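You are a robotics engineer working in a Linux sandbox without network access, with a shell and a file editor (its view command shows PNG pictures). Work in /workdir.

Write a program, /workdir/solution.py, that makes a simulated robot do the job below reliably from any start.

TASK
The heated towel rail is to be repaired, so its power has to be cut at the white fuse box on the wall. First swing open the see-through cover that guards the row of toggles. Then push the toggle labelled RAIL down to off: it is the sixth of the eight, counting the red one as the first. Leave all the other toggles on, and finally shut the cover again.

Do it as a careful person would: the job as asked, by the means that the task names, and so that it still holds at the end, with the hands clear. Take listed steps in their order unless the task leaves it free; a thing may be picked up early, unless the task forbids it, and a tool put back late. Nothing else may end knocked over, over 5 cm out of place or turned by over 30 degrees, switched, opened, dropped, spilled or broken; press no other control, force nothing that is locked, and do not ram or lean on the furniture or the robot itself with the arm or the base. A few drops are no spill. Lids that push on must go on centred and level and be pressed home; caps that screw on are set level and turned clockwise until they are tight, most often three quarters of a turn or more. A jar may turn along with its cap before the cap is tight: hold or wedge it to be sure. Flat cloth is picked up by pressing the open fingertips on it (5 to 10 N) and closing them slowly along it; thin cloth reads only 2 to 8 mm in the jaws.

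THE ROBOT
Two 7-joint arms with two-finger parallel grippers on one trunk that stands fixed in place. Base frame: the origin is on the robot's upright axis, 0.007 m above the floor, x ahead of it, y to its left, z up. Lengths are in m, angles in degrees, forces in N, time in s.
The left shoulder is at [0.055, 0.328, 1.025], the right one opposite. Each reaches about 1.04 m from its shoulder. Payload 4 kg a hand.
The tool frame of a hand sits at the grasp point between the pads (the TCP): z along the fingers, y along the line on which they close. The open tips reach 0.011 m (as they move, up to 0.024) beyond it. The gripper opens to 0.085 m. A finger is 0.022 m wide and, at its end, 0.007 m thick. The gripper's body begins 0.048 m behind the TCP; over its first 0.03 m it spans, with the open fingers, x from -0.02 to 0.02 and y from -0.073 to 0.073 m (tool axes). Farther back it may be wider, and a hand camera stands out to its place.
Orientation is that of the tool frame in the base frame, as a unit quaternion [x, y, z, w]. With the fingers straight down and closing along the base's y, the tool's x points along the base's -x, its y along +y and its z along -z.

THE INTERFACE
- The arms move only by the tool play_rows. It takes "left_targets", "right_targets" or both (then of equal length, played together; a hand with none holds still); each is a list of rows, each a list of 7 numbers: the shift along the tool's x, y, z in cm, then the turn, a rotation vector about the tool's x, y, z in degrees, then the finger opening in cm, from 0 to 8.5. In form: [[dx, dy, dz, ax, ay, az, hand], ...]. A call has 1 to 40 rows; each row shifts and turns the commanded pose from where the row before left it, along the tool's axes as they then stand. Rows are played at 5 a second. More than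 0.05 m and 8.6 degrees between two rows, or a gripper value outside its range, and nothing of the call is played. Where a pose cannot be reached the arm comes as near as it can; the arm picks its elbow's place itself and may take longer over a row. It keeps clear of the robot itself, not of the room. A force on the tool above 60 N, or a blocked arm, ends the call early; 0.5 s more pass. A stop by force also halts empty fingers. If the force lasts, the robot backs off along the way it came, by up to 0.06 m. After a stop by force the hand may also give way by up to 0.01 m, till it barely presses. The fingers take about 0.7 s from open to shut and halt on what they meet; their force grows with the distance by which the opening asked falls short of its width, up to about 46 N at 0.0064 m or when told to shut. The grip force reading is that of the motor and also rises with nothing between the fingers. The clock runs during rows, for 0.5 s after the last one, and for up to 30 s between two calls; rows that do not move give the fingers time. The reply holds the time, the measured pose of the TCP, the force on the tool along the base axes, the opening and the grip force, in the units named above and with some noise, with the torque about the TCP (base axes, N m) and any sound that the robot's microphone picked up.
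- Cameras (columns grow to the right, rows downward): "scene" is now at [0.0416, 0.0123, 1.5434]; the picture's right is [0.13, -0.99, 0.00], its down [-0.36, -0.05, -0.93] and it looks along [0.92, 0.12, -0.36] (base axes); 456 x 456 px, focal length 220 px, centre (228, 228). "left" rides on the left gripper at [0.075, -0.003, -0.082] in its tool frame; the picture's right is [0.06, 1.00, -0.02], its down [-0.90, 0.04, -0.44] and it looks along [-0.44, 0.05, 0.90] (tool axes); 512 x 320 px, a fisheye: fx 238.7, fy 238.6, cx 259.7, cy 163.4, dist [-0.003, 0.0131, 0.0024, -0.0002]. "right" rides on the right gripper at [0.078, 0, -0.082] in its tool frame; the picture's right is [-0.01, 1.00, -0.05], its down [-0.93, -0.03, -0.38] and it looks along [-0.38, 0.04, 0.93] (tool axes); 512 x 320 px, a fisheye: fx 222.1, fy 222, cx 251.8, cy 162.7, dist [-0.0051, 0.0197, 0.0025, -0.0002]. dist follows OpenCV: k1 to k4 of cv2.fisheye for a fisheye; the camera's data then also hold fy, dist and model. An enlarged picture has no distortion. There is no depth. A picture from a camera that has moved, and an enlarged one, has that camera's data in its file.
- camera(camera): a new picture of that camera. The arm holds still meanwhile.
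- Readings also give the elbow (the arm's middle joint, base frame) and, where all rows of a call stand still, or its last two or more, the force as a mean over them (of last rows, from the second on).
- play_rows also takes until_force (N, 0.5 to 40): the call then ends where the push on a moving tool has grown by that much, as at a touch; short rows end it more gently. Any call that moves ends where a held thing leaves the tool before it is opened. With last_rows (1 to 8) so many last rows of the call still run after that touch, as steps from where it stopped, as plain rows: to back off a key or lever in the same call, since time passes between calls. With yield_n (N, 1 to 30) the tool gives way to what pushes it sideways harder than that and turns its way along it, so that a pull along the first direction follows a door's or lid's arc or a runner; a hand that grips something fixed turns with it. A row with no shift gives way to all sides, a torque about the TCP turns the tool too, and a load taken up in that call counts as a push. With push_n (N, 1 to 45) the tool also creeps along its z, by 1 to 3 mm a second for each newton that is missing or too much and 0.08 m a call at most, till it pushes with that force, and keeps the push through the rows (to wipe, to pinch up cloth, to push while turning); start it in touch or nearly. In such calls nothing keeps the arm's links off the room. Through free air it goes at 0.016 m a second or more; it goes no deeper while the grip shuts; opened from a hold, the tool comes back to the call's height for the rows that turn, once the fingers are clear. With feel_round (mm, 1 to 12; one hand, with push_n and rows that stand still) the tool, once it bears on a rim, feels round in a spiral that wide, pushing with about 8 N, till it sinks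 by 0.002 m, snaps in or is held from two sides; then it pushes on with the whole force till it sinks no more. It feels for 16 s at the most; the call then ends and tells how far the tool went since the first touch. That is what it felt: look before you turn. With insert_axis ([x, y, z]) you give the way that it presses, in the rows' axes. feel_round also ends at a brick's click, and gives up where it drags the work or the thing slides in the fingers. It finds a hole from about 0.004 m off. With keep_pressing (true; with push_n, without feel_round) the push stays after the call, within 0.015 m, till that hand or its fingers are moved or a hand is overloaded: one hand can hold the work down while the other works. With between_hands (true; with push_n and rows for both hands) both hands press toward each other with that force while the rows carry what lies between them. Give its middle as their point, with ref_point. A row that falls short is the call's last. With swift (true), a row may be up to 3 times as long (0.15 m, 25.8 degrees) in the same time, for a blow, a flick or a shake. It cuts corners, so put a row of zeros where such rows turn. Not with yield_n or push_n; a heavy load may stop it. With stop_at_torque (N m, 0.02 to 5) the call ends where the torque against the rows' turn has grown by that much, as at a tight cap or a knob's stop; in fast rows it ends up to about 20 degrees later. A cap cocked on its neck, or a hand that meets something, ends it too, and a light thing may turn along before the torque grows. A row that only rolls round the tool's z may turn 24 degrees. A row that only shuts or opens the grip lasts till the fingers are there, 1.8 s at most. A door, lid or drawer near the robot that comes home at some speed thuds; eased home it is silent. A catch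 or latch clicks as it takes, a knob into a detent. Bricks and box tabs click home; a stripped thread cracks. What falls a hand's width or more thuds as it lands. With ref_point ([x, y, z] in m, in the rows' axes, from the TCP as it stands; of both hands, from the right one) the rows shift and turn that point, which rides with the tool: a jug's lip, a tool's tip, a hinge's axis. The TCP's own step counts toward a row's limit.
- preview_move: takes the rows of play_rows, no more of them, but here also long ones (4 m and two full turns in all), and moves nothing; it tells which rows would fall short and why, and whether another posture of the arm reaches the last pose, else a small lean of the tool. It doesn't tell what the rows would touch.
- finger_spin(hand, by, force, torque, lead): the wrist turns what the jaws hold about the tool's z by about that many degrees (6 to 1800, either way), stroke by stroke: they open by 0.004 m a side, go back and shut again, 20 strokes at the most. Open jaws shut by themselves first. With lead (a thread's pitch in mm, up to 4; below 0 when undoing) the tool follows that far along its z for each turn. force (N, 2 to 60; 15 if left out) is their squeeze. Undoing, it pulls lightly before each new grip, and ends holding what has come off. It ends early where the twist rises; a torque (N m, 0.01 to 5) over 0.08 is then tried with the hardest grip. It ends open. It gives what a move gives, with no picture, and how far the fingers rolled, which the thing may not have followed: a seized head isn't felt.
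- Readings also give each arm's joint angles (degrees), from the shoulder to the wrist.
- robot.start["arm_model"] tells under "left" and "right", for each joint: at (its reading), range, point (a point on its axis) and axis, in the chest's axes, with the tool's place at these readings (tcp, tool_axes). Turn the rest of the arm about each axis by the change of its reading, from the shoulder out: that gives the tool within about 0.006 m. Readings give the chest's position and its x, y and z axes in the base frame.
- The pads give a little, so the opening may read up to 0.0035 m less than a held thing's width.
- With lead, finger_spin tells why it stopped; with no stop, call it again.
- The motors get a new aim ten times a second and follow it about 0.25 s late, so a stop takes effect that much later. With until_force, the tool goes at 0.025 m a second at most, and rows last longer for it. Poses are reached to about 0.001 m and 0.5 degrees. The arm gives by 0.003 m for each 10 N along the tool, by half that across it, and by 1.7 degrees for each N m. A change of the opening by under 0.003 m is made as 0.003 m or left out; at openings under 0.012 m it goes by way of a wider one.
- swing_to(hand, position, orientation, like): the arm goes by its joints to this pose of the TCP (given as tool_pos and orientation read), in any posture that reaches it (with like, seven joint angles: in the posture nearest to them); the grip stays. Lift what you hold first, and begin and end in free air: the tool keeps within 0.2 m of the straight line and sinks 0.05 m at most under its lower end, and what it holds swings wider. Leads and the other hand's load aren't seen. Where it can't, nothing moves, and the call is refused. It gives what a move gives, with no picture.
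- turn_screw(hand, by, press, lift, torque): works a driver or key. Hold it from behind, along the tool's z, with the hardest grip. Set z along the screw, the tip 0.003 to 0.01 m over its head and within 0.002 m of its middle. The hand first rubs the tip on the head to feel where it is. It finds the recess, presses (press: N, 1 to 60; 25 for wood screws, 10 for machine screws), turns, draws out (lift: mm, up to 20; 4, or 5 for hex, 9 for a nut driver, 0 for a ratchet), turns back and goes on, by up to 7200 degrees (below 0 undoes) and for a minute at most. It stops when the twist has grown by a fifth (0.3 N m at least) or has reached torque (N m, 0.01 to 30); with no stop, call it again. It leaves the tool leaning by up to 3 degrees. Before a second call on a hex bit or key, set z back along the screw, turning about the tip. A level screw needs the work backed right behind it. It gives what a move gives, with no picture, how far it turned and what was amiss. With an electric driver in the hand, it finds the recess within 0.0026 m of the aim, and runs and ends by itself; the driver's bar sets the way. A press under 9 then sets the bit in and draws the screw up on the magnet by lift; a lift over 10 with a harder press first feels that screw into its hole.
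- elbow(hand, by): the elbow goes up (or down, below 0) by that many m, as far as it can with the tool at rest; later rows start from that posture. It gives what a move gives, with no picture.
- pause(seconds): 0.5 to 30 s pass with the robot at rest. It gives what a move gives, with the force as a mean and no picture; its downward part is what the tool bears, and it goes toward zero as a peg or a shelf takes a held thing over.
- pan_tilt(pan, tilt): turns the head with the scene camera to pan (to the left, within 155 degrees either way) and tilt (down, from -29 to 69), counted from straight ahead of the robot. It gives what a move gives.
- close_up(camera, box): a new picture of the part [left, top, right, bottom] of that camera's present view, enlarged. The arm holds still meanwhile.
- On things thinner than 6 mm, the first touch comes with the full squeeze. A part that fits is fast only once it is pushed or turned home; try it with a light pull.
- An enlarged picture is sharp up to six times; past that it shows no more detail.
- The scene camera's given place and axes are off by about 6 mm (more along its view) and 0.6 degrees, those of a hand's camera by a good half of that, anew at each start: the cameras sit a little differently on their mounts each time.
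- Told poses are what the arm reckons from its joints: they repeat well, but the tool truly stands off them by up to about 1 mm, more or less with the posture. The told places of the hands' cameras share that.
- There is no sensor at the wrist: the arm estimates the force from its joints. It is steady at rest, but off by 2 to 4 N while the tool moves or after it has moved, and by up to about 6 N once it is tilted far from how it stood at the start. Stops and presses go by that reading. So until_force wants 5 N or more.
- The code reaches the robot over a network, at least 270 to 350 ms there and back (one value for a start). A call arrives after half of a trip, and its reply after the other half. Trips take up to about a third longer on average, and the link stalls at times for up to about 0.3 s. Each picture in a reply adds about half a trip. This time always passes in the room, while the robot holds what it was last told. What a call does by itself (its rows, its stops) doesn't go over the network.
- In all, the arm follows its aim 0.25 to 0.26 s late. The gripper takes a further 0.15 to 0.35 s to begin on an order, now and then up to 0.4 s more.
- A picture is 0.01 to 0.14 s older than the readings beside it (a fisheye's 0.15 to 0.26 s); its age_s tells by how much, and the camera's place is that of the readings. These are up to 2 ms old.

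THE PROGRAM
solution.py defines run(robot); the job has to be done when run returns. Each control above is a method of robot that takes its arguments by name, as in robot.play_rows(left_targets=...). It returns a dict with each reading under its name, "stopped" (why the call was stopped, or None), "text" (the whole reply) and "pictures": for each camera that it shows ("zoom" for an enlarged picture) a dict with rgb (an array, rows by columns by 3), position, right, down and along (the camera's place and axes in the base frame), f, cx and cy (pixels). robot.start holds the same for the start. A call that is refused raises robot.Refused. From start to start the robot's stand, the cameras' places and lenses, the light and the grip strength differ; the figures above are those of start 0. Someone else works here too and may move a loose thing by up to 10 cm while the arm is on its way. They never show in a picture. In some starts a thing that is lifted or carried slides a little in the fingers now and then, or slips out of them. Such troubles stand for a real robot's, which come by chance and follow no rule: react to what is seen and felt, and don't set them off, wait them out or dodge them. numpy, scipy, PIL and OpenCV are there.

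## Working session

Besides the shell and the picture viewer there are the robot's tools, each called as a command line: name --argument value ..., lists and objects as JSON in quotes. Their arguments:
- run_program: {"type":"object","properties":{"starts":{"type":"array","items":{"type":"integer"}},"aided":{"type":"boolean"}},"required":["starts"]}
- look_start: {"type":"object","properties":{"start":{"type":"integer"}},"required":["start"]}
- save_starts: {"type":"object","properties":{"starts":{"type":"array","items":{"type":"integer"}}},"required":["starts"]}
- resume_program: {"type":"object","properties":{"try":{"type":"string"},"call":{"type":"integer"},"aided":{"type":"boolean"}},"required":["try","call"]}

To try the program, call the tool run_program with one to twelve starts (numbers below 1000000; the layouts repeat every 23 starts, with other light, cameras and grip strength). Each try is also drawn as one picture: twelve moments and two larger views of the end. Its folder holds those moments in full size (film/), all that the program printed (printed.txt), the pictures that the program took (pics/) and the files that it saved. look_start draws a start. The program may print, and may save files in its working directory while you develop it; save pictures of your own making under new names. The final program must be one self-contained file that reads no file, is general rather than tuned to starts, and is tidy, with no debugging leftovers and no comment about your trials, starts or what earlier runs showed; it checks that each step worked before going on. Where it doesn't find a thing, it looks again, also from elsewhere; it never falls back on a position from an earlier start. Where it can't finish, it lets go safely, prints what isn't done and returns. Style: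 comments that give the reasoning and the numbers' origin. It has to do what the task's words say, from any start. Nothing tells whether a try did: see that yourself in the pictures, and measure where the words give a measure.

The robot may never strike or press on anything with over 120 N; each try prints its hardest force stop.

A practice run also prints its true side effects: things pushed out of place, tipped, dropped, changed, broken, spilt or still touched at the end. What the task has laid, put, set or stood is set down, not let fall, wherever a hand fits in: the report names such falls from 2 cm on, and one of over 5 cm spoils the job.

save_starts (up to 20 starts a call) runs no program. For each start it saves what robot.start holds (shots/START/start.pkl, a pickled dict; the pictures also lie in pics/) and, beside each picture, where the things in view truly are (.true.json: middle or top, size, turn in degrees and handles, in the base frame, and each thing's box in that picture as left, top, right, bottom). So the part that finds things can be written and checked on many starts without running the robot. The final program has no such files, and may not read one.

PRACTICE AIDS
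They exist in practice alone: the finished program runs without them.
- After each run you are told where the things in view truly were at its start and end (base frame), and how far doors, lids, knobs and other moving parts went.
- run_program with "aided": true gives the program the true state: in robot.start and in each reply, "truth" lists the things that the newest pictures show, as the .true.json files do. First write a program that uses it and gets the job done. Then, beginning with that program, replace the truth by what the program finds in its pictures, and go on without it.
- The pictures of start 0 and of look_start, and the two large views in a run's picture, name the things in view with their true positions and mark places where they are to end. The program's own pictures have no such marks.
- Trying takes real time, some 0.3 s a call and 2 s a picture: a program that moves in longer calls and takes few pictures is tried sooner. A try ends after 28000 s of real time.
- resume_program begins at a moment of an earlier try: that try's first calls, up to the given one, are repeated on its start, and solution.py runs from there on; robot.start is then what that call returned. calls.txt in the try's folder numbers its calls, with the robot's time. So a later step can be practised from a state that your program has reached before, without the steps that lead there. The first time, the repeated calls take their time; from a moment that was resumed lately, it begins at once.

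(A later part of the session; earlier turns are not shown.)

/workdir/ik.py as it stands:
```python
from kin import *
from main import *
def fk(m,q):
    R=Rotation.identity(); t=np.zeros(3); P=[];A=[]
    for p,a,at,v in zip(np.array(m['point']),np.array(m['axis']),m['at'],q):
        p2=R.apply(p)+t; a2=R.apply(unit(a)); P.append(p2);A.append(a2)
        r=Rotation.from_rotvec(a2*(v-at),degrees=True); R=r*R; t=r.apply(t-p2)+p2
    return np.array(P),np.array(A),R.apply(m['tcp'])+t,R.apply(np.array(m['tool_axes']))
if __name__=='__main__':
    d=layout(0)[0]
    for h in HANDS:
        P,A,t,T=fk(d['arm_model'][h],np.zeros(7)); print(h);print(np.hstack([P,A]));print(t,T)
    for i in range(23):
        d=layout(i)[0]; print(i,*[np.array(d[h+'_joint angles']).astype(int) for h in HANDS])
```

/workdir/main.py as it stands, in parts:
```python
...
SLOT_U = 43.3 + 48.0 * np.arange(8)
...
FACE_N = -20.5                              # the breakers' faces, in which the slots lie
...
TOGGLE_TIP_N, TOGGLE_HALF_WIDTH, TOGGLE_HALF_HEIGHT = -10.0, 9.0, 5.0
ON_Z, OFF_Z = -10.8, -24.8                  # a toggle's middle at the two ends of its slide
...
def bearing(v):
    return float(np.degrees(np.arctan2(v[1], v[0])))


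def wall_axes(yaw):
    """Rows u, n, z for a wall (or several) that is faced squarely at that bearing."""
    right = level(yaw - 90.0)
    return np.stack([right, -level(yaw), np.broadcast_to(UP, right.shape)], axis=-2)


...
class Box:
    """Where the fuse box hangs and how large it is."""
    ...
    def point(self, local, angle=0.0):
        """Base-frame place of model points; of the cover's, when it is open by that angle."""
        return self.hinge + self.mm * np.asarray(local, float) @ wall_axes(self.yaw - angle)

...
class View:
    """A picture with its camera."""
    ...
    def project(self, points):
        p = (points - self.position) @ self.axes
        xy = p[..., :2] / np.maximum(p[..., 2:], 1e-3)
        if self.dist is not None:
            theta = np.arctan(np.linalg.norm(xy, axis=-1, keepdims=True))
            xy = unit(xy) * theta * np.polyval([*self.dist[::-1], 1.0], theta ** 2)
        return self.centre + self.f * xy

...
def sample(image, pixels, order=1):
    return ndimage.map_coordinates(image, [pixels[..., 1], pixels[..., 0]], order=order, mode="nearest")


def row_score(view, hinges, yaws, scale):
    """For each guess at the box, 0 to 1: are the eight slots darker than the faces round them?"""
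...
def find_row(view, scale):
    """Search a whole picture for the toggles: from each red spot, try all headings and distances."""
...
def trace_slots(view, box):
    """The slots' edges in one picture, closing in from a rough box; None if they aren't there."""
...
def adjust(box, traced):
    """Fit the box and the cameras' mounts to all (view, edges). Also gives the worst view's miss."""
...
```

```bash
cd /workdir && sed -n 285,540p solution.py
```

```text
def outline(block, eye, spacing):
    """Points on a rounded block's outline as seen from the eye, with the outline's direction."""
    low, high, radius = np.array(block[0]) + block[2], np.array(block[1]) - block[2], block[2]
    points, directions = [], []
    for axis, a, b in ((0, 1, 2), (1, 0, 2), (2, 0, 1)):
        count = max(int((high[axis] - low[axis]) / spacing), 1)
        for at_a, sees_a in ((low[a], eye[a] < low[a]), (high[a], eye[a] > high[a])):
            for at_b, sees_b in ((low[b], eye[b] < low[b]), (high[b], eye[b] > high[b])):
                if sees_a != sees_b:        # an edge between a seen and a hidden face
                    edge = np.empty((count, 3))
                    edge[:, axis] = np.linspace(low[axis], high[axis], 2 * count + 1)[1::2]
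                    edge[:, a], edge[:, b] = at_a, at_b
                    bulge = unit(np.cross(np.eye(3)[axis], edge[0] - eye))
                    points.append(edge + radius * bulge * np.sign(bulge @ (edge[0] - (low + high) / 2)))
                    directions.append(np.tile(np.eye(3)[axis], (count, 1)))
    if not points:
        return np.empty((0, 3)), np.empty((0, 3))
    return np.concatenate(points), np.concatenate(directions)


def cover_scores(view, box, angles):
    """For each angle, 0 to 1: how much of the fin's and the tray's outline lies on like edges."""
    smooth = cv2.GaussianBlur(view.grey, (0, 0), 1.0)
    gx, gy = (cv2.Sobel(smooth, cv2.CV_32F, *d) / (8 * (cv2.blur(smooth, (15, 15)) + 10))
              for d in ((1, 0), (0, 1)))
    # White on off-white: an edge counts from a slope of one percent a pixel on.
    edges = cv2.Canny((gx * 1e4).astype(np.int16), (gy * 1e4).astype(np.int16), 60, 120, L2gradient=True)
    distance, nearest = ndimage.distance_transform_edt(edges == 0, return_indices=True)
    normal = np.arctan2(gy, gx)[tuple(nearest)]
    # Away from the slots the fit is good to about 3 mm: so far the outline may slide, at a small cost.
    slides = np.array([(right, down) for right in range(-3, 4) for down in range(-3, 4)])
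    discount = 1.0 - 0.012 * (slides ** 2).sum(axis=1)
    scores = []
    for angle in angles:
        eye = box.local(view.position, angle)
        pixels_per_mm = view.f / np.linalg.norm(eye - FIN_MIDDLE)
        score = 0.0
        for block, spacing, weight in ((FIN, 2.0, 0.6), (TRAY, 5.0, 0.4)):
            points, directions = outline(block, eye, spacing)
            pixels = view.project(box.point(points, angle))
            along = view.project(box.point(points + directions, angle)) - pixels
            seen = view.shows(pixels)
            pixels, along = pixels[seen] + pixels_per_mm * slides[:, None], along[seen]
            alike = np.sin(sample(normal, pixels, order=0) - np.arctan2(along[:, 1], along[:, 0])) ** 16
            near = np.exp(-0.5 * (sample(distance, pixels) / max(1.2, 0.8 * pixels_per_mm)) ** 2)
            # A few points at the picture's rim mustn't pass for a whole outline.
            score = score + weight * (alike * near).sum(axis=1) / max(seen.sum(), 35)
        scores.append((score * discount).max())
    return np.array(scores)


def toggle_reading(view, box, index):
    """Above 0 if the toggle looks on, below 0 if off; near 0 if this view can't tell.

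    Black on black shows only from aslant, where the toggle's tip juts out over the light face.
    """
    eye = box.local(view.position)
    side = np.sign(SLOT_U[index] - eye[0])
    shades = []
    for z in (ON_Z, OFF_Z):
        tip = np.array([SLOT_U[index] + side * TOGGLE_HALF_WIDTH, TOGGLE_TIP_N, z])
        behind = eye + (tip - eye) * (FACE_N - eye[1]) / (tip[1] - eye[1])
        behind[0] = (behind[0] + SLOT_U[index] + side * SLOT_HALF) / 2
        strip = behind + np.outer([-2, -1, 0, 1, 2], UP)
        shades.append(sample(view.shade, view.project(box.point(strip))).mean())
    return shades[1] - shades[0]


class Sight:
    """Takes the pictures and keeps what they tell of the box and of the cameras."""

    def __init__(self, robot):
        self.robot = robot
        self.box = None
        self.traced = []
        self.mounts = {camera: np.zeros(6) for camera in MOUNT_SIGMA}

    def count(self, camera):
        return sum(view.camera == camera for view, _ in self.traced)

    def whole(self, camera):
        return View(camera, self.robot.camera(camera=camera)["pictures"][camera])

    def enlarged(self, whole, middle, half):
        half = min(half, whole.size.min() / 2)
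        middle = np.clip(middle, half, whole.size - half)
        frame = [int(v) for v in (*(middle - half), *(middle + half))]
        return View(whole.camera, self.robot.close_up(camera=whole.camera, box=frame)["pictures"]["zoom"])

    def look_at(self, camera, points, margin=1.1):
        whole = self.whole(camera)
        pixels = whole.moved(self.mounts[camera]).project(points)
        half = max(margin * np.ptp(pixels, axis=0).max() / 2, whole.size.max() / 12)    # sharp to six times
        return self.enlarged(whole, (pixels.min(axis=0) + pixels.max(axis=0)) / 2, half)

    def look_at_row(self, camera, margin=1.1):
        return self.look_at(camera, self.box.point([(u, FACE_N, z) for u in (0, 420) for z in (-60, 30)]),
                            margin)

    def search(self):
        """Find the box with the head: tile by tile from the middle out, then turned elsewhere."""
        pan, tilt = self.robot.start["head pan, tilt"]
        for turn in (0, 25, -25, 70, -70):
            if turn:
                self.robot.pan_tilt(pan=float(np.clip(pan + turn, -150, 150)), tilt=tilt)
            whole = self.whole("scene")
            # Within the arms' reach the row spans under a fifth of the picture, the tiles' overlap.
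            half = whole.size.min() / 5
            tiles = [(i, j) for i in (0, 0.75, -0.75, 1.5, -1.5) for j in (0, -1.2, 1.2)]
            for tile in sorted(tiles, key=np.linalg.norm):
                view = self.enlarged(whole, whole.size / 2 + half * np.array(tile), half)
                self.box = find_row(view, SMALLEST_SCALE)
                if self.box is not None and self.measure("scene"):
                    return
        raise Trouble("the fuse box was not found")

    def measure(self, camera):
        """Add a picture of the row to the fit; False if it doesn't show the row or doesn't agree."""
        sized = len(self.traced) > 1        # till then the box may hang a fifth farther off
        view = self.look_at_row(camera, 1.1 if sized or camera == "scene" else 1.6)
        rough = snap_to_row(view, self.box) if sized else find_row(view, self.box.scale)
        edges = None if rough is None else trace_slots(view, rough)
        if edges is None:
            return False
        box, mounts, miss = adjust(self.box, self.traced + [(view, edges)])
        if miss > 0.7 or any(np.abs(mounts[c] / MOUNT_SIGMA[c]).max() > 4.5 for c in mounts):
            return False
        self.box, self.mounts = box, mounts
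        self.traced.append((view, edges))
        return True

    def match_cover(self, camera, low, high):
        """The (score, angle) at which the cover fits this camera's picture best, between two angles."""
        angles = np.arange(max(low, -1.0), high, 0.1)
        corners = [(u, n, z) for u in (370, 430) for n in (-30, 30) for z in (-45, 45)]
        view = self.look_at(camera, np.concatenate([self.box.point(corners, a) for a in angles[::10]]))
        scores = cover_scores(view.moved(self.mounts[camera]), self.box, angles)
        return float(scores.max()), float(angles[scores.argmax()])

    def find_cover(self, camera, low, high):
        """The cover's angle: between these two if it fits there, else wherever it fits best; or None."""
        score, angle = self.match_cover(camera, low, high)
        if score > SURE_MATCH:
            return angle
        # Clutter may fit nearly as well as a cover seen from behind, so the expected place gets a lead.
        quarters = ((-1, 25), (22, 50), (47, 78), (75, 112))
        score, angle = max((score + 0.1, angle), *(self.match_cover(camera, *part) for part in quarters))
        return angle if score > FAIR_MATCH else None

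    def toggles(self):
        """For each toggle, as the head sees it: 1 if plainly on, -1 if plainly off, else 0."""
        view = self.look_at_row("scene").moved(self.mounts["scene"])
        readings = np.array([toggle_reading(view, self.box, k) for k in range(len(SLOT_U))])
        return np.sign(readings) * (np.abs(readings) > 0.25)


# ------------------------------------------------------------------------------------ moving

def shortfall(value, wanted, scale):
    """A cost that is 0 at the wanted value and above, and 1 at one scale below it."""
    return (np.maximum(wanted - value, 0.0) / scale) ** 2


def steps(start, poses, longest):
    """The straight way through the poses as (shift, turn) steps in base axes, each of a row's size."""
    for end in poses:
        shift, turn = end[0] - start[0], (end[1] * start[1].inv()).as_rotvec(degrees=True)
        count = int(max(np.linalg.norm(shift) / longest, np.linalg.norm(turn) / 7.0)) + 1
        yield from [(shift / count, turn / count)] * count
        start = end


def legs(start, end):
    """The straight way, cut into [from, to] pairs of poses 0.12 m and 35 degrees apart at most."""
    shift, turn = end[0] - start[0], (end[1] * start[1].inv()).as_rotvec(degrees=True)
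    count = int(max(np.linalg.norm(shift) / 0.12, np.linalg.norm(turn) / 35.0)) + 1
    poses = [(start[0] + share * shift, Rotation.from_rotvec(share * turn, degrees=True) * start[1])
             for share in np.linspace(0.0, 1.0, count + 1)]
    return [poses[k:k + 2] for k in range(count)]


def swing_costs(postures, others):
    """A cost for going from each posture to each of the others: small changes are nearly free."""
    # The joints that bend throw the tool farther off its spot than those that twist.
    size = (((postures[:, None] - others) / [150, 45, 150, 45, 100, 40, 100]) ** 2).sum(axis=2)
    return size + size ** 3


def ball_angles(rotation):
    """The z-y-z angles of a ball joint."""
    m = rotation.as_matrix()
    return np.degrees([np.arctan2(m[:, 1, 2], m[:, 0, 2]), np.arccos(np.clip(m[:, 2, 2], -1.0, 1.0)),
                       np.arctan2(m[:, 2, 1], -m[:, 2, 0])]).T


class Linkage:
    """An arm as two links between ball joints, good to a centimetre. A pose is (position, Rotation)."""

    def __init__(self, start, hand):
        model = start["arm_model"][hand]
        shoulder, elbow, wrist = (np.array(model["point"][k]) for k in (1, 3, 5))
        self.shoulder = start["chest position"] + shoulder @ np.array(start["chest axes"])
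        self.upper, self.fore, self.hand = np.linalg.norm(np.diff([shoulder, elbow, wrist, model["tcp"]], axis=0),
                                                          axis=1)
        self.limits = np.array(model["range"])[:, 1]
        self.sense = np.array(JOINT_SENSE[hand])

    def wrist(self, pose):
        return pose[0] - pose[1].apply(self.hand * UP)

    def slack(self, pose):
        """By how much the wrist could still go out from the shoulder at this pose."""
        return self.upper + self.fore - np.linalg.norm(self.wrist(pose) - self.shoulder)

    def easiest(self, options, least_slack=LEAST_SLACK):
        """Of (pose, awkwardness), the best (pose, cost) in reach, else the one nearest to it."""
        def cost(pose, awkwardness):
            slack = self.slack(pose)
            if slack < least_slack:
                return 1000.0 - slack
            return awkwardness + shortfall(slack, 0.07, 0.04)       # a bent elbow is worth some slant

        return min(((pose, cost(pose, awkwardness)) for pose, awkwardness in options), key=lambda o: o[1])

    def places(self, postures):
        """The elbows, wrists, TCPs and tool orientations for rows of joint angles."""
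        q = np.radians(postures * self.sense)
        upper = Rotation.from_euler("ZYZ", q[:, :3])
        fore = upper * Rotation.from_euler("Y", q[:, 3:4])
        tools = fore * Rotation.from_euler("ZYZ", q[:, 4:]) * TOOL_AT_ZERO
        elbows = self.shoulder + upper.apply(self.upper * UP)
        wrists = elbows + fore.apply(self.fore * UP)
        return elbows, wrists, wrists + tools.apply(self.hand * UP), tools

    def stepped(self, postures, shift, turn):
        """The postures after a row, which the arm makes by the least travel of its joints."""
        def change(q):
            nudged = q[:, None] + np.vstack([np.zeros(7), np.degrees(1e-4) * np.eye(7)])
            tips, tools = self.places(nudged.reshape(-1, 7))[2:]
            first = np.arange(len(tips)) // 8 * 8
            moves = np.hstack([tips - tips[first], (tools * tools[first].inv()).as_rotvec()]) / 1e-4
            moves = moves.reshape(-1, 8, 6)[:, 1:]
            damped = np.linalg.inv(moves.transpose(0, 2, 1) @ moves + 1e-5 * np.eye(6))
            return np.degrees(moves @ damped @ np.append(shift, np.radians(turn)))

        return postures + change(postures + change(postures) / 2)

    def postures(self, pose):
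        """Rows of joint angles that give this pose: the elbow all round, each ball joint both ways."""
        reach = self.wrist(pose) - self.shoulder
        length, line = min(np.linalg.norm(reach), self.upper + self.fore - 0.001), unit(reach)
        along = (self.upper ** 2 - self.fore ** 2 + length ** 2) / (2 * length)
        side = unit(np.cross(line, UP))
        bulge = Rotation.from_rotvec(np.outer(np.arange(0, 360, 5), line), degrees=True).apply(side)
```

```bash
cd /workdir && sed -n 540,766p solution.py; cat dev.py
```

```text
        bulge = Rotation.from_rotvec(np.outer(np.arange(0, 360, 5), line), degrees=True).apply(side)
        elbows = along * line + np.sqrt(self.upper ** 2 - along ** 2) * bulge
        pin = np.cross(bulge, line)
        upper, fore = (Rotation.from_matrix(np.stack([np.cross(pin, z), pin, z], axis=-1))
                       for z in (unit(elbows), unit(length * line - elbows)))
        q = np.column_stack([ball_angles(upper), np.degrees((upper.inv() * fore).magnitude()),
                             ball_angles(fore.inv() * pose[1] * TOOL_AT_ZERO.inv())])
        for ball in (slice(0, 3), slice(4, 7)):
            flipped = q.copy()
            flipped[:, ball] = q[:, ball] * [1, -1, 1] - np.sign(q[:, ball]) * [180, 0, 180]
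            q = np.concatenate([q, flipped])
        return q[(np.abs(q) < self.limits + 10.0).all(axis=1)] * self.sense


class Arm:
    """Moves one arm. The room tells how far points are off the wall, the furniture and the cover."""

    def __init__(self, robot, hand, room):
        self.robot, self.hand, self.room = robot, hand, room
        self.links = Linkage(robot.start, hand)
        self.reading = robot.start
        self.jaws = WIDE_JAWS
        self.aim = None         # where the last rows were to end, if they weren't stopped
        self.rest = None        # where it waits, hanging down, once it has been made ready
        self.way_back = []      # the poses by which it leaves its present work
        position, orientation = self.pose
        picture = robot.start["pictures"][hand]
        self.eye = orientation.inv().apply(picture["position"] - position)
        self.gaze = orientation.inv().apply(np.array(picture["along"]))

    @property
    def pose(self):
        return (np.array(self.reading[f"{self.hand}_tool_pos"]),
                Rotation.from_quat(self.reading[f"{self.hand}_orientation"]))

    @property
    def joints(self):
        return np.array(self.reading[f"{self.hand}_joint angles"])

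    @property
    def width(self):
        return self.reading[f"{self.hand}_grip_width"]

    def place_of(self, tool_point):
        position, orientation = self.pose
        return position + orientation.apply(tool_point)

    def is_at(self, pose, within):
        position, orientation = self.pose
        return (np.linalg.norm(position - pose[0]) < within
                and np.degrees((orientation.inv() * pose[1]).magnitude()) < 2.5)

    # Over many rows the elbow wanders, till it meets the furniture beside the robot or a joint comes
    # to its end. So a long way goes in legs, between which the posture is set right, the tool at rest.

    def strain(self, postures):
        """A cost for each posture: for joints near their ends, a straight wrist, an elbow near wall or neck."""
        elbows = self.links.places(postures)[0]
        margin = np.delete(self.links.limits - np.abs(postures), 3, axis=1).min(axis=1)     # the bend is given
        return (shortfall(margin, 35.0, 15.0) + shortfall(margin, 5.0, 1.0)
                + shortfall(np.abs(postures[:, 5]), 18.0, 12.0)
                + shortfall(self.room.off_furniture(elbows), ELBOW_CLEARANCE + 0.1, 0.04)
                + shortfall(self.room.off_furniture(elbows), ELBOW_CLEARANCE, 0.005)
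                + shortfall(np.linalg.norm(elbows[:, :2], axis=1), NECK_CLEARANCE + 0.07, 0.025))

    def outlook(self, postures, leg, plan):
        """For each posture, the worst strain on the leg, plus the least cost of the planned legs after it."""
        costs = np.zeros(len(postures))
        for shift, turn in steps(leg[0], leg[1:], 0.025):
            before, postures = postures, self.links.stepped(postures, shift, turn)
            racing = (np.abs(postures - before).max(axis=1) / 25.0) ** 2
            costs = np.maximum(costs, self.strain(postures) + racing)
        next_postures, next_costs = plan[0]
        return min(len(leg) - 1, 3) * costs + (swing_costs(postures, next_postures) + next_costs).min(axis=1)

    def travel(self, pose, work=(), most=np.inf):
        """Go through free air to where the work begins, unless it costs more than most; True if it did."""
        way = legs(self.pose, pose)
        ahead = [[pose, *work]] + (legs([pose, *work][-1], self.rest) if self.rest else [])
        firsts, last = [self.links.postures(leg[0]) for leg in way + ahead], self.links.postures(ahead[-1][-1])
        if self.links.slack(pose) < 0.0 or not all(len(postures) for postures in [*firsts, last]):
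            return False
        # For each leg, the postures from which it may begin and what all that follows then costs.
        # It has to end as it began: with the wrist bent backward, the joints beside it have no room left.
        plan = [(last, 50.0 * (last[:, 5] < 0))]
        for leg, postures in reversed(list(zip(way + ahead, firsts))):
            plan.insert(0, (postures, self.outlook(postures, leg, plan)))
        if (plan[0][1] + swing_costs(self.joints[None], plan[0][0])).min() > most:
            return False
        for k, leg in enumerate(way):
            self.settle(leg, plan[k:])
            if not self.follow(leg[1:], step=0.035):
                return False
        if work:
            self.settle(ahead[0], plan[len(way):])
        return self.is_at(pose, 0.01)

    def settle(self, leg, plan):
        """Swing on the spot into a posture that suits the leg, if that is clearly better than staying."""
        postures, costs = plan[0]
        for _ in range(3):      # a swing may be refused, or end short of the posture asked
            totals = costs + swing_costs(self.joints[None], postures)[0]
            better = np.argsort(totals)[:np.sum(totals + 1.0 < self.outlook(self.joints[None], leg, plan[1:]))]
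            posture = next(filter(self.may_swing, postures[better]), None)
            if posture is None:
                return
            with contextlib.suppress(self.robot.Refused):
                self.reading = self.robot.swing_to(hand=self.hand, position=leg[0][0].tolist(),
                                                   orientation=leg[0][1].as_quat().tolist(), like=posture.tolist())

    def may_swing(self, posture):
        """Whether the straight way in the joints is clear, and well within what swing_to allows."""
        elbows, wrists, tips, tools = self.links.places(np.linspace(self.joints, posture, 25))
        if (np.linalg.norm(tips - np.linspace(tips[0], tips[-1], 25), axis=1).max() > 0.15
                or tips[:, 2].min() < tips[[0, -1], 2].min() - 0.035):
            return False
        parts = [tips, tips + tools.apply(self.eye), wrists]
        gaps = [self.room.off_furniture(elbows) - ELBOW_CLEARANCE]
        gaps += [off(part) - HAND_CLEARANCE for part in parts
                 for off in (self.room.off_wall, self.room.off_furniture, self.room.off_cover)]
        gaps += [np.linalg.norm(part[:, :2], axis=1) - NECK_CLEARANCE for part in parts + [elbows]]
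        # What begins nearer than that may not come nearer still.
        return all(gap.min() > min(0.0, gap[0] - 0.01) for gap in gaps)

    def make_ready(self, position):
        """Take the hanging hand to its resting place, and there roll it till its camera is on the left."""
        hanging = tool_orientation(0.0, -90.0)
        roll = (hanging.inv() * self.pose[1]).as_rotvec(degrees=True)[2]
        if abs(self.joints[6] - self.links.sense[6] * roll) > 180.0:    # the last joint must go the long way
            roll -= np.copysign(360.0, roll)
        for share in (1.0, 0.5, 0.0):
            pose = position, hanging * Rotation.from_euler("z", share * roll, degrees=True)
            if not self.is_at(pose, 0.01):
                self.travel(pose)
        self.rest = position, hanging
        self.withdraw()

    def withdraw(self):
        """Leave the work the way it came, and go to rest."""
        way, self.way_back = self.way_back, []
        if way and not self.follow(way, step=0.012):
            self.follow(way[-1:], step=0.012)
        if self.rest and not any(self.is_at(self.rest, 0.02) or self.travel(self.rest) for _ in range(2)):
            raise Trouble(f"the {self.hand} arm did not get to its rest")

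    def play(self, rows, **options):
        """Play rows of shift and turn at the present opening; True if they weren't cut short."""
        rows = [[*map(float, row), 100.0 * self.jaws] for row in rows]
        for k in range(0, len(rows), 40):
            self.reading = self.robot.play_rows(**{f"{self.hand}_targets": rows[k:k + 40]}, **options)
            if self.reading["stopped"] or "out of reach" in self.reading["text"]:
                return False
        return True

    def follow(self, poses, step=0.02, loaded=False, **options):
        """Go through the poses in rows of at most step; True if they weren't stopped.

        Rows add to the commanded pose. Under load they are counted from the last aim: counted from
        the measured pose, what the arm has given way would be added again with each call.
        """
        start = self.aim if loaded and self.aim else self.pose
        rows, axes = [], start[1]
        for shift, turn in steps(start, poses, step):
            rows.append(axes.inv().apply([100.0 * shift, turn]).ravel())
            axes = Rotation.from_rotvec(turn, degrees=True) * axes
        self.aim = poses[-1] if self.play(rows, **options) else None
        return self.aim is not None

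    def creep(self, poses):
        """Go the last centimetres, halting at a touch; True if it came to the last pose."""
        # 10 N is clear of the 2 to 4 N by which the force reading wanders in motion.
        if self.follow(poses, step=0.005, until_force=10) and not self.is_at(poses[-1], 0.001):
            self.follow(poses[-1:], step=0.002, until_force=10)
        return self.is_at(poses[-1], 0.003)

    def push(self, direction, force, free_way, step):
        """Push until the force has grown by that much; True if it did. The stop eases it off again."""
        position, orientation = self.pose
        # At its softest the outstretched arm gives about 1.6 mm for each newton.
        goal = position + direction * (free_way + 0.0016 * force)
        step = max(step, np.linalg.norm(goal - position) / 39)      # one call: the growth counts per call
        return not self.follow([(goal, orientation)], step=step, until_force=force)

    def set_jaws(self, opening):
        self.jaws = opening
        self.play([np.zeros(6)])


# ----------------------------------------------------------------------------------- the job

def fin_slack(angle):
    """The reach to be kept in hand at the fin: more where the cover has to be pressed home."""
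    return np.interp(angle, [30.0, 60.0], [0.022, LEAST_SLACK])


class Job:
    def __init__(self, robot):
        self.sight = Sight(robot)
        self.arms = [Arm(robot, hand, self) for hand in HANDS]
        self.angle = 0.0        # the cover's, as last seen or felt
        self.spot = OPENING_SPOT
        self.spans = {}         # for each arm, the cover's angles between which it reaches the fin

    @property
    def box(self):
        return self.sight.box

    def off_wall(self, points):
        return (points - self.box.hinge) @ self.box.out

    def off_furniture(self, points):
        u, n, _ = self.box.local(points).T
        return np.hypot(np.maximum(FURNITURE_U - u, 0.0), np.maximum(n - FURNITURE_N, 0.0)) * self.box.mm

    def off_cover(self, points):
        local = self.box.local(points, self.angle)
        return np.linalg.norm(local - np.clip(local, TRAY[0], TRAY[1]), axis=-1) * self.box.mm

    def resting_place(self, arm):
        """Near where the hand hangs: low enough for the head to see over the wrist, and with room to roll."""
        u, n, z = self.box.local(arm.pose[0])
        # The camera's bracket sweeps 0.14 m; only the wall within 0.45 m of the box is taken to be flat.
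        return self.box.point((min(u, 720.0), max(n, 240.0), min(z, -350.0)))

    def handy_heading(self, arm, point):
        """A heading that keeps the wrist bent, and away from its camera: there its joints have room."""
        return min(bearing(point - arm.links.shoulder) - self.box.yaw - 22.0, 20.0)


# ---- development wrapper: logs only
import pickle as _pk, time as _tm
_LOG=[]; _DATA=[]; _T={}
def _log(*a): _LOG.append(' '.join(str(x) for x in a))
def _r(v,n=1): return np.round(np.asarray(v,float),n).tolist()
class _Spy:
    def __init__(s,r): s._r=r; s.start=r.start; s.Refused=r.Refused; s._tr(r.start)
    def _tr(s,r):
        for x in r.get('truth') or []: _T[x['name']]=x
    def __getattr__(s,n):
        def f(**k):
            try: r=getattr(s._r,n)(**k); s._tr(r)
            except s.Refused as e: _log('REFUSED',n,_r(k.get('like',0),0),str(e)[:200]); raise
            if n=='play_rows':
                h='left' if 'left_targets' in k else 'right'
                ex=[l[:110] for l in r['text'].split('\n') if not l.startswith(('left_','right_','clock','chest','head','left joints','right joints','stops so'))]
                b=_T.get('job').box
                _log('  ',h[0],len(k[h+'_targets']),k.get('until_force',''),'t',r['clock'],_r(b.local(np.array(r[h+'_tool_pos']))),'F',_r(wall_axes(b.yaw)@r[h+'_force'],0),'w',r[h+'_grip_width'],'q',[int(v) for v in r[h+'_joint angles']],'el',[int(v) for v in b.local(np.array(r[h+'_elbow']))],_now(),_T.get('towel rail breaker',{}).get('now'),*ex)
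            if 'click' in r['text'] and 'keys' not in _T: _T['keys']=1; _log('KEYS',[(k,r[k]) for k in r if k not in s.start],r['text'].count('click'))
            if n=='swing_to':
                h=k['hand']; b=_T['job'].box
                ex=[l[:110] for l in r['text'].split('\n') if not l.startswith(('left_','right_','clock','chest','head','left joints','right joints','stops so'))]
                _log('  S',h[0],'t',r['clock'],[int(v) for v in b.local(np.array(r[h+'_tool_pos']))],'q',[int(v) for v in r[h+'_joint angles']],'dq',int(np.abs(np.array(r[h+'_joint angles'])-k['like']).max()),'el',[int(v) for v in b.local(np.array(r[h+'_elbow']))],_now(),*ex)
            if n=='close_up': _T['pic']=(k['camera'],r['pictures']['zoom'])
            return r
        return f
def _now(): return _T.get('fuse box cover',{}).get('now')
def _true():
    c=_T.get('c0')
    if not c: return None
    h=np.array(c['handles'][0]);p=np.array(c['pivot'])
    return Box([p[0],p[1],h[2]],(bearing(h-p)+c['now']+92.25+180)%360-180,np.linalg.norm((h-p)[:2])/.4055)
def _wrap(o,n,after):
    g=getattr(o,n) if not isinstance(o,dict) else o[n]
    def f(*a,**k):
        t=_tm.process_time(); r=g(*a,**k); after(r,_tm.process_time()-t,*a); return r
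    if isinstance(o,dict): o[n]=f
    else: setattr(o,n,f)
def _bx(b): return None if b is None else (b.hinge,b.yaw,b.scale)
def _m(r,t,s,cam):
    tb=_true(); _DATA.append(('measure',_T['pic'],r,_bx(s.box),_bx(tb)))
    _log('MEASURE',cam,r,'%.1fs'%t,'n',len(s.traced[-1][1].points) if r else '', 'scale %.3f'%s.box.scale,'mount',_r(s.mounts[cam],2),*(['err fin',_r(tb.local(s.box.point(FIN_MIDDLE))-FIN_MIDDLE),'hinge',_r(tb.local(s.box.hinge))] if tb else []))
def _c(r,t,view,box,angles):
    a=angles[r.argmax()]; far=abs(angles-a)>2
    _DATA.append(('cover',_T['pic'],(view.position,view.axes),_bx(box),angles,_now()))
    _log('COVER',view.camera,'%.1fs'%t,'%.1f'%a,'true',_now(),'score %.2f next %.2f'%(r.max(),r[far].max() if far.any() else 0))
def _g(r,t,view,box,i):
    if i==0: _DATA.append(('toggle',_T['pic'],(view.position,view.axes),_bx(box))); _log('TOGGLE')
    _LOG[-1]+=' %.2f'%r
_wrap(Sight,'measure',_m); _wrap(globals(),'cover_scores',_c); _wrap(globals(),'toggle_reading',_g)
_wrap(Job,'__init__',lambda r,t,s,*a:_T.update(job=s))
_wrap(Job,'locate',lambda r,t,s:_log('SPANS','%.1fs'%t,{a.hand:_r(v) for a,v in s.spans.items()}))
_wrap(Job,'swing',lambda r,t,s,arm,end:_log('SWING',arm.hand,end,r,'felt %.1f'%s.angle,'true',_now()))
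_wrap(Arm,'travel',lambda r,t,s,*a:_log('TRAVEL','ok' if r else 'FAILED',s.hand,'%.1f'%getattr(s,'cost',0),'%.1fs'%t))
_wrap(Job,'take_fin',lambda r,t,s,arm,end:_log('TAKE',arm.hand,r))
_wrap(Job,'push_toggle',lambda r,t,s,arm,gap:_log('PUSH',arm.hand,gap,r,'heading %.0f'%(bearing(arm.pose[1].apply(UP))-s.box.yaw),'pitch %.1f'%np.degrees(arm.pose[1].apply(UP)[2])))
_run=run
def run(robot):
    spy=_Spy(robot); _T['c0']=_T.get('fuse box cover')
    try: _run(spy)
    finally:
        open('log.txt','w').write('\n'.join(_LOG)+'\n'); _pk.dump(_DATA,open('data.pkl','wb'))
```

```bash
cd /workdir && python3 - <<'E'
from PIL import Image
import glob
d='runs/025_start1011/pics/'
names=['002_zoom','004_zoom','005_zoom','007_zoom','037_zoom','039_zoom','041_zoom','153_zoom']
ims=[Image.open(d+n+'.png').convert('RGB') for n in names]
print([i.size for i in ims])
W=Image.new('RGB',(4*456,2*456))
for k,i in enumerate(ims): W.paste(i.resize((456,456)),(k%4*456,k//4*456))
W.save('/tmp/m.png')
E
cat runs/025_start1011/pics/002_zoom.json; sed -n 1,45p runs/025_start1011/calls.txt | tr '\n' ';'; ls *.py; for d in runs/025*; do echo $d $(grep -c pan_tilt $d/calls.txt) $(awk '/play_rows|swing_to/{print NR; exit}' $d/calls.txt); done
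```

```text
[(456, 456), (456, 456), (456, 456), (456, 456), (456, 456), (456, 456), (456, 456), (456, 456)]
{"position": [0.0404, 0.0215, 1.5622], "right": [0.2175, -0.9761, 0.0], "down": [-0.1752, -0.039, -0.9837], "along": [0.9602, 0.2139, -0.1795], "f": 532.3, "cx": 229.2, "cy": 229.2, "age_s": 0.023}1 0.2 s camera;2 0.7 s close_up;3 2.0 s camera;4 2.5 s close_up;5 4.0 s close_up;6 5.3 s camera;7 5.8 s close_up;8 7.2 s close_up;9 8.5 s close_up;10 9.2 s close_up;11 10.5 s close_up;12 11.3 s close_up;13 12.7 s close_up;14 14.0 s close_up;15 15.3 s close_up;16 16.7 s close_up;17 17.6 s close_up;18 18.6 s close_up;19 20.0 s close_up;20 21.3 s close_up;21 24.0 s pan_tilt;22 24.3 s camera;23 24.8 s close_up;24 25.8 s close_up;25 27.0 s close_up;26 28.2 s close_up;27 29.5 s close_up;28 30.8 s close_up;29 32.1 s close_up;30 33.5 s close_up;31 34.8 s close_up;32 36.1 s close_up;33 37.5 s camera;34 38.0 s close_up;35 39.4 s camera;36 39.8 s close_up;37 42.4 s play_rows;38 44.0 s play_rows;39 45.7 s play_rows;40 47.3 s play_rows;41 49.9 s play_rows;42 51.6 s play_rows;43 53.3 s play_rows;44 54.9 s play_rows;45 55.2 s camera;blind.py
cal.py
cs.py
cv.py
dev.py
exlib.py
exp_head.py
fake.py
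fid.py
geo.py
ik.py
kin.py
main.py
main_v1.py
main_v2.py
main_v3.py
map.py
mcs.py
mont.py
piv.py
piv2.py
piv3.py
slip.py
solution.py
st.py
sw.py
sw2.py
t1.py
t2.py
t3.py
tab.py
vc.py
vp.py
runs/025_start1001 0 7
runs/025_start1002 0 7
runs/025_start1003 0 7
runs/025_start1004 0 7
runs/025_start1005 0 7
runs/025_start1006 0 7
runs/025_start1007 0 7
runs/025_start1008 0 7
runs/025_start1009 0 7
runs/025_start1010 0 7
runs/025_start1011 1 37
runs/025_start1012 0 7
```

View /tmp/m.png

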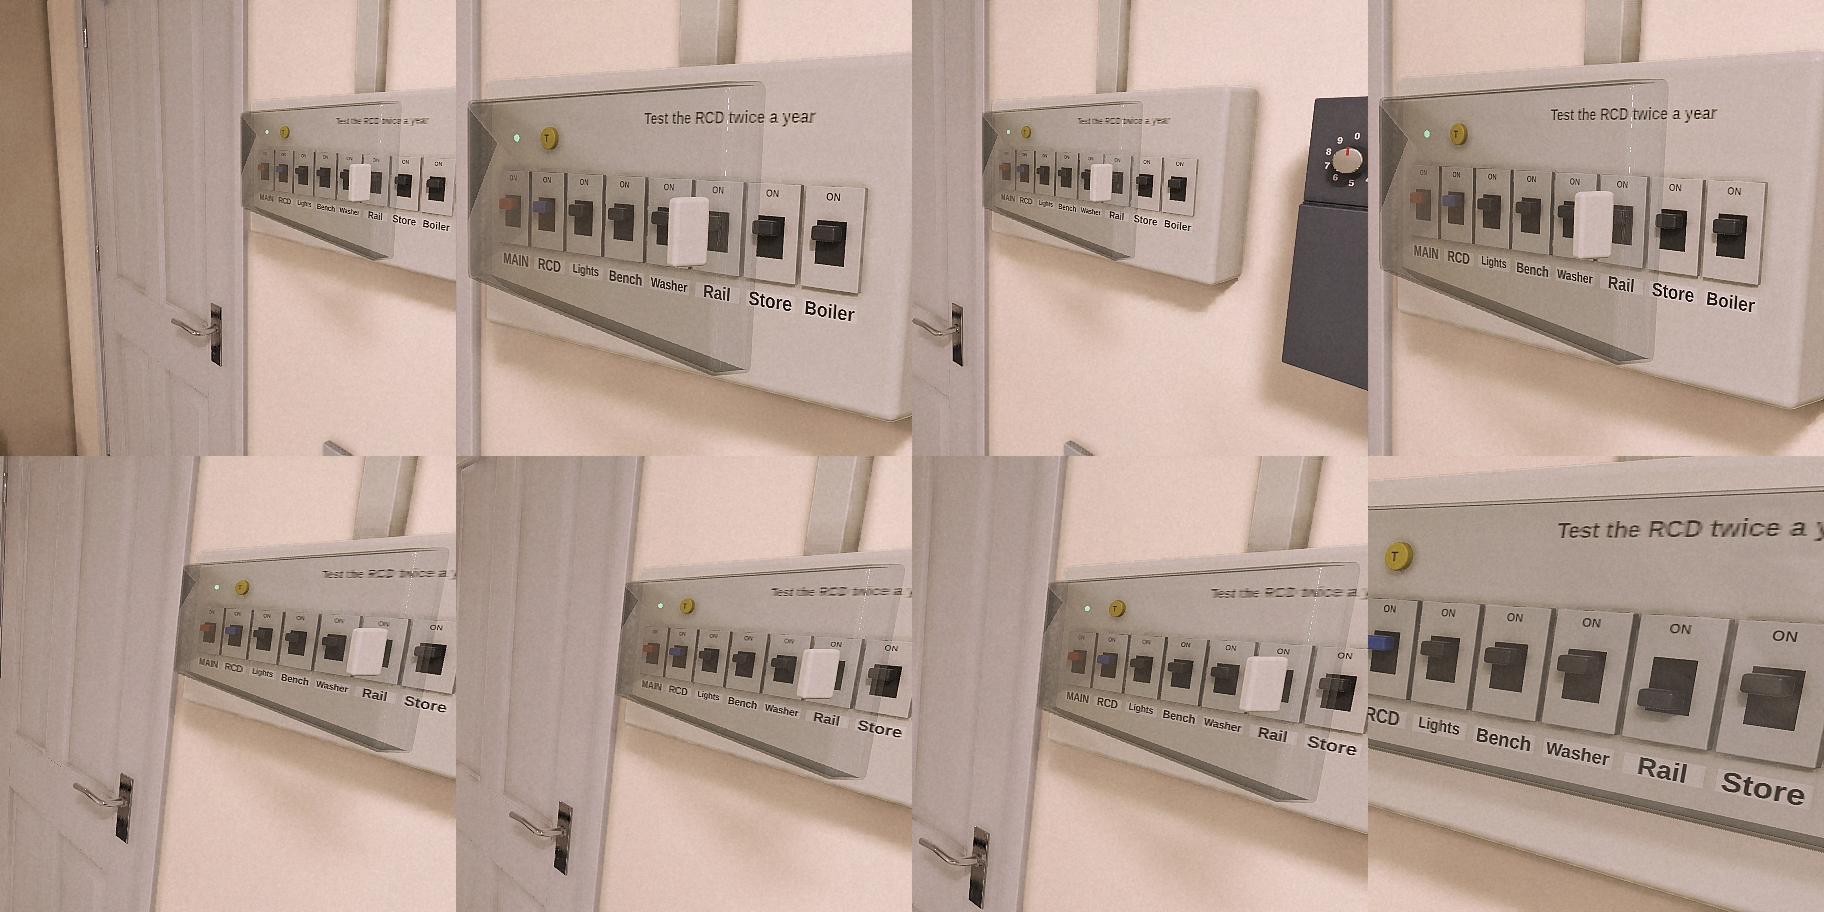

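```bash
cd /workdir && cat > t4.py <<'E'
import json, numpy as np, cv2
from PIL import Image
import main as M
from main import *
def load(p,cam='scene'):
    j=json.load(open(p+'.json')); j['rgb']=np.array(Image.open(p+'.png').convert('RGB')); return View(cam,j)
def diag(view,scale=.9):
    def tint(a, b):
        ratio = view.colour[..., a] - view.colour[..., b]
        return ratio - cv2.blur(ratio, (61, 61))
    red, blue = tint(0, 1), cv2.dilate(tint(2, 0), np.ones((5, 5)))
    labels, count = ndimage.label(red > 0.18)
    strength = ndimage.maximum(red, labels, np.arange(1, count + 1)) if count else []
    slants, distances = (g.ravel() for g in np.meshgrid(np.arange(-74.0, 75.0, 2.0), np.geomspace(0.2, 1.7, 180)))
    toggle_n = (FACE_N + TOGGLE_TIP_N) / 2
    first = np.array([SLOT_U[0], toggle_n, ON_Z]) * scale / 1000.0
    print('count',count)
    for label in np.argsort(strength)[::-1][:25] + 1:
        c=np.array(ndimage.center_of_mass(red, labels, label))[::-1]
        ray = view.ray(c)
        yaws = bearing(ray) + slants
        hinges = view.position + distances[:, None] * ray - first @ wall_axes(yaws)
        scores = row_score(view, hinges, yaws, scale)
        box = Box(hinges[scores.argmax()], yaws[scores.argmax()], scale)
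        second = view.project(box.point([(SLOT_U[1], toggle_n, ON_Z)]))
        print(c.round(), (labels==label).sum(), round(strength[label-1],2), scores.max().round(2), sample(blue,second).round(2))
if __name__=='__main__':
  for n in ('004_zoom','007_zoom'):
    v=load('runs/025_start1011/pics/'+n)
    b=find_row(v,.9); print(n,b and (b.hinge,b.yaw))
    if b:
        e=trace_slots(v,b); print(e and (len(e.points),e.tried))
        if e: print(adjust(b,[(v,e)]))
    diag(v)
E
python3 t4.py
```

```text
004_zoom None
count 67
[301. 294.] 6 0.35 0.37 [0.06]
[339. 117.] 6 0.33 0.22 [-0.05]
[373. 316.] 4 0.32 0.25 [0.03]
[348. 113.] 3 0.3 0.18 [0.01]
[366. 307.] 8 0.29 0.26 [0.03]
[316. 302.] 15 0.28 0.46 [0.07]
[387. 312.] 14 0.28 0.26 [0.05]
[306. 305.] 7 0.28 0.36 [0.05]
[300. 303.] 7 0.27 0.37 [0.08]
[374. 309.] 5 0.27 0.23 [0.06]
[374. 304.] 2 0.27 0.25 [0.07]
[349. 117.] 5 0.27 0.2 [0.01]
[393. 318.] 5 0.26 0.01 [0.01]
[397. 312.] 3 0.26 0.13 [0.02]
[369. 313.] 9 0.26 0.24 [0.04]
[321. 196.] 2 0.26 0.26 [0.03]
[386. 318.] 6 0.25 0.13 [0.05]
[321. 299.] 2 0.25 0.37 [0.06]
[378. 317.] 2 0.25 0.25 [0.04]
[333. 304.] 7 0.25 0.37 [0.07]
[371. 198.] 2 0.25 0.12 [0.]
[358. 312.] 6 0.24 0.29 [0.07]
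[310. 303.] 6 0.24 0.37 [0.06]
[325. 300.] 3 0.23 0.38 [0.07]
[313. 298.] 3 0.23 0.45 [0.02]
007_zoom None
count 49
[291. 285.] 6 0.33 0.37 [0.07]
[305. 290.] 7 0.33 0.52 [0.03]
[329. 118.] 3 0.32 0.01 [0.02]
[362. 305.] 6 0.3 0.24 [0.05]
[367. 306.] 6 0.3 0.23 [0.05]
[330. 110.] 2 0.29 0.32 [-0.01]
[338. 110.] 3 0.29 0.2 [0.02]
[378. 305.] 4 0.28 0.25 [0.05]
[363. 300.] 3 0.28 0.25 [0.03]
[339. 114.] 8 0.28 0.12 [0.01]
[382. 310.] 7 0.28 0.01 [0.02]
[305. 296.] 19 0.27 0.34 [0.07]
[363. 295.] 2 0.27 0.26 [0.07]
[375. 301.] 6 0.27 0.25 [0.05]
[378. 225.] 3 0.27 0.14 [0.01]
[309. 114.] 4 0.27 0.42 [0.02]
[353. 300.] 14 0.26 0.25 [0.03]
[368. 297.] 3 0.26 0.24 [0.04]
[291. 293.] 14 0.26 0.37 [0.04]
[357. 304.] 12 0.25 0.2 [0.05]
[306. 118.] 2 0.25 0.1 [0.03]
[323. 295.] 5 0.25 0.38 [0.06]
[297. 286.] 3 0.24 0.39 [0.07]
[318. 211.] 4 0.24 0.26 [0.04]
[297. 295.] 10 0.24 0.35 [0.06]
```

```bash
cd /workdir && ls shots | tr '\n' ' '; ls runs | tr '\n' ' '; nproc; python3 - <<'E'
import pickle
s=pickle.load(open('/workdir/shots/'+sorted(__import__('os').listdir('/workdir/shots'))[0]+'/start.pkl','rb'))
print(s.keys()); print(s['head pan, tilt'])
E
cat fake.py | head -120; ls runs/025_start1001/pics | grep png | tr '\n' ' '
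```

```text
0 1 10 11 12 13 14 15 16 17 18 19 2 20 21 22 3 4 5 6 7 8 9 003_start0 003_start16 004_start1 004_start6 005_start6 006_start6 007_start6 008_start0 008_start11 009_start0 009_start11 009_start16 010_start11 010_start19 010_start2 010_start21 010_start3 010_start4 011_start16 011_start4 012_start17 012_start21 012_start4 013_start21 014_start21 015_start17 015_start18 015_start21 015_start4 016_start13 016_start17 016_start18 016_start8 017_start26 017_start28 017_start30 017_start32 017_start33 017_start41 018_start18 018_start6 019_start35 019_start37 019_start38 019_start42 019_start43 019_start45 019_start46 019_start47 020_start48 020_start50 020_start54 020_start57 020_start62 020_start63 020_start67 021_start63 022_start63 023_start13 023_start41 023_start63 023_start67 024_start13 024_start63 024_start67 024_start80 025_start1001 025_start1002 025_start1003 025_start1004 025_start1005 025_start1006 025_start1007 025_start1008 025_start1009 025_start1010 025_start1011 025_start1012 2
dict_keys(['stopped', 'text', 'clock', 'left_tool_pos', 'left_orientation', 'left_force', 'left_moment', 'left_grip_width', 'left_gripper_force', 'left_joint angles', 'left_elbow', 'right_tool_pos', 'right_orientation', 'right_force', 'right_moment', 'right_grip_width', 'right_gripper_force', 'right_joint angles', 'right_elbow', 'chest position', 'chest axes', 'head pan, tilt', 'pictures', 'arm_model'])
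[7.2, 21.2]
import sys,time,os
from ik import *
import main
import fid
class Fake:
    class Refused(Exception): pass
    def __init__(s,d): s.start=d; s.r=dict(d); s.r['stopped']=None; s.r['text']='click'; s.log=[]; s.L={h:Linkage(d,h) for h in HANDS}; s.worst=999; s.n=0; s.jump=0; s.el=9; s.q6=99; s.costs=[]
    def set(s,h,q,p,R):
        s.r=dict(s.r); s.r[h+'_joint angles']=list(q); s.r[h+'_tool_pos']=list(p); s.r[h+'_orientation']=list(R.as_quat())
    def body(s,h,q):
        L=s.L[h]; e,w,t,T=L.places(np.array(q)[None]); t=t[0]; a=s.job.arms[h=='right']
        return np.vstack([np.linspace(L.shoulder,e[0],12),np.linspace(e[0],w[0],9),np.linspace(w[0],t,9),t+T[0].apply(a.eye)])
    def chk(s,h,q,free=True):
        P=s.body(h,q); l=s.tb.local(P); o='left' if h=='right' else 'right'
        for k,lo,hi in ((0,(940,-70,-240),(1350,225,600)),(1,(500,-70,-210),(780,35,90))):
            s.gap[k]=min(s.gap[k],np.linalg.norm(l-np.clip(l,lo,hi),axis=1).min()*s.tb.scale)
        g=np.linalg.norm(l-np.clip(l,(940,-70,-240),(1350,225,600)),axis=1)*s.tb.scale
        if g.min()<95: s.log.append(('   NEAR',h[0],int(g.min()),'pt',g.argmin(),l[g.argmin()].astype(int),sys._getframe(1).f_code.co_name))
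        g=1000*np.linalg.norm(P[:,:2],axis=1)
        if g.min()<115: s.log.append(('   NECK',h[0],int(g.min()),'pt',g.argmin(),P[g.argmin()].round(2),sys._getframe(1).f_code.co_name))
        s.gap[2]=min(s.gap[2],1000*np.linalg.norm(P[:,None]-s.body(o,s.r[o+'_joint angles']),axis=2).min())
        s.gap[3]=min(s.gap[3],1000*np.linalg.norm(P[:,:2],axis=1).min())
        if free: s.gap[4]=min(s.gap[4],1000*s.job.off_cover(P).min())
    def swing_to(s,hand,position,orientation,like):
        for q in np.linspace(s.r[hand+'_joint angles'],like,15): s.chk(hand,q)
        s.set(hand,like,position,Rotation.from_quat(orientation)); s.n+=1; s.log.append(('S',hand[0],np.array(like).astype(int))); return s.r
    def play_rows(s,**k):
        h='left' if 'left_targets' in k else 'right'; l=s.L[h]
        p=np.array(s.r[h+'_tool_pos']);R=Rotation.from_quat(s.r[h+'_orientation']);q=np.array(s.r[h+'_joint angles'])
        free=sys._getframe(3).f_code.co_name=='travel' or sys._getframe(2).f_locals.get('step',0)>.03
        if k.get('until_force',0)<=10:
          for row in k[h+'_targets']:
            q0=q
            for sub in range(2):
              p2=p+R.apply(row[:3])/200*(sub+1); R2=R*Rotation.from_rotvec(np.array(row[3:6])/2*(sub+1),degrees=True)
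              for it in range(2):
                J,pp,T,_=fid.jac(l,q); q=np.clip(q+np.degrees(J.T@np.linalg.solve(J@J.T+1e-4*np.eye(6),np.r_[p2-pp,(R2*T.inv()).as_rotvec()])),-l.limits,l.limits)
            p,R=p2,R2; s.jump=max(s.jump,abs(q0-q).max()); s.chk(h,q,free); s.q6=min(s.q6,abs(q[5]))
            s.worst=min(s.worst,np.delete(l.limits-abs(q),3).min()); s.el=min(s.el,s.job.off_wall(l.places(q[None])[0][0]))
        s.set(h,q,p,R); s.r[h+'_grip_width']=max(k[h+'_targets'][-1][6]/100,.04); s.r['stopped']=k.get('until_force',0)>10
        if len(k[h+'_targets'])>2: s.log.append(('r',h[0],q.astype(int),s.tb.local(p).astype(int)))
        return s.r
def lay(i):
    INFO[0]=''
    if i<23: return layout(i)
    g=np.random.default_rng(i); d=layout(int(g.integers(23)))[0]
    sc=g.uniform(.92,1.08); D=g.uniform(.81,.98); a=np.radians(g.uniform(25,48)); yaw=g.uniform(-7,7)-(45 if g.random()<.85 else 0)
    l=np.array([.21*sc+D*np.sin(a),D*np.cos(a),-1.428*sc+g.uniform(-.01,.01)])
    INFO[0]='(s%.2f D%.2f a%.0f y%.0f)'%(sc,D,np.degrees(a),yaw)
    return d,-l@wall_axes(yaw),sc*.4055,yaw,0. if g.random()<.5 else g.uniform(9,18)
INFO=['']
def go(i,v=False):
    d,p,R,yaw,now=lay(i); f=Fake(d); j=Job(f); f.job=j; tb=Box(p,yaw,R/.4055); e=np.array(d['pictures']['scene']['position']); cnt={'left':0,'right':0}
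    S=j.sight; f.tb=tb; f.gap=np.full(5,999)
    S.search=lambda:setattr(S,'box',Box(e+(p-e)*.9/tb.scale,yaw,.9))
    def meas(c): cnt[c]+=1; S.box=tb; return True
    S.measure=meas; S.count=lambda c:cnt[c]
    S.match_cover=lambda c,a,b:(.1 if c=='scene' and os.environ.get('BLIND') else .9,now if b==25. and a==-1. else (0. if j.angle<3 else j.angle)); S.toggles=lambda:np.array([1,1,1,1,1,-1,1,1])
    for a in j.arms:
        def tr(pose,work=(),most=np.inf,a=a):
            r=Arm.travel(a,pose,work,most)
            if work or most<999 or not r: f.costs.append('%s%s'%(a.hand[0].upper() if work else a.hand[0],'' if r else '!'))
            f.log.append(('  T',r)); return r
        a.travel=tr
    t=time.time()
    try: j.locate();j.open_cover();j.switch_off();j.shut_cover(); res='ok'
    except Trouble as e: res=str(e)
    if v:
        for l in f.log: print(*l)
    return INFO[0]+'%d %s sw%d %s mg%.0f q6:%.0f el%.2f j%.0f %s %s %.0fs'%(i,res,f.n,list(cnt.values()),f.worst,f.q6,f.el,f.jump,f.gap,''.join(f.costs)+' '+str([(int(a),int(b)) for a,b in j.spans.values()]),time.time()-t)
if __name__=='__main__':
    if len(sys.argv)>2:
        from multiprocessing import Pool
        for l in Pool(4).imap(go,range(int(sys.argv[1]),int(sys.argv[2]))): print(l,flush=True)
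    elif len(sys.argv)>1: print(go(int(sys.argv[1]),True))
    else:
        from multiprocessing import Pool
        print('gaps: boiler safe arms neck cover'); print('\n'.join(Pool(4).map(go,range(23))))
000_left.png 000_right.png 000_scene.png 001_scene.png 002_zoom.png 003_scene.png 004_zoom.png 005_scene.png 006_zoom.png 018_left.png 019_zoom.png 023_left.png 024_zoom.png 030_left.png 031_zoom.png 036_left.png 037_zoom.png 075_scene.png 076_zoom.png 077_scene.png 078_zoom.png 079_scene.png 080_zoom.png 081_scene.png 082_zoom.png 083_scene.png 084_zoom.png 107_scene.png 108_zoom.png 116_left.png 117_zoom.png 135_scene.png 136_zoom.png 
```

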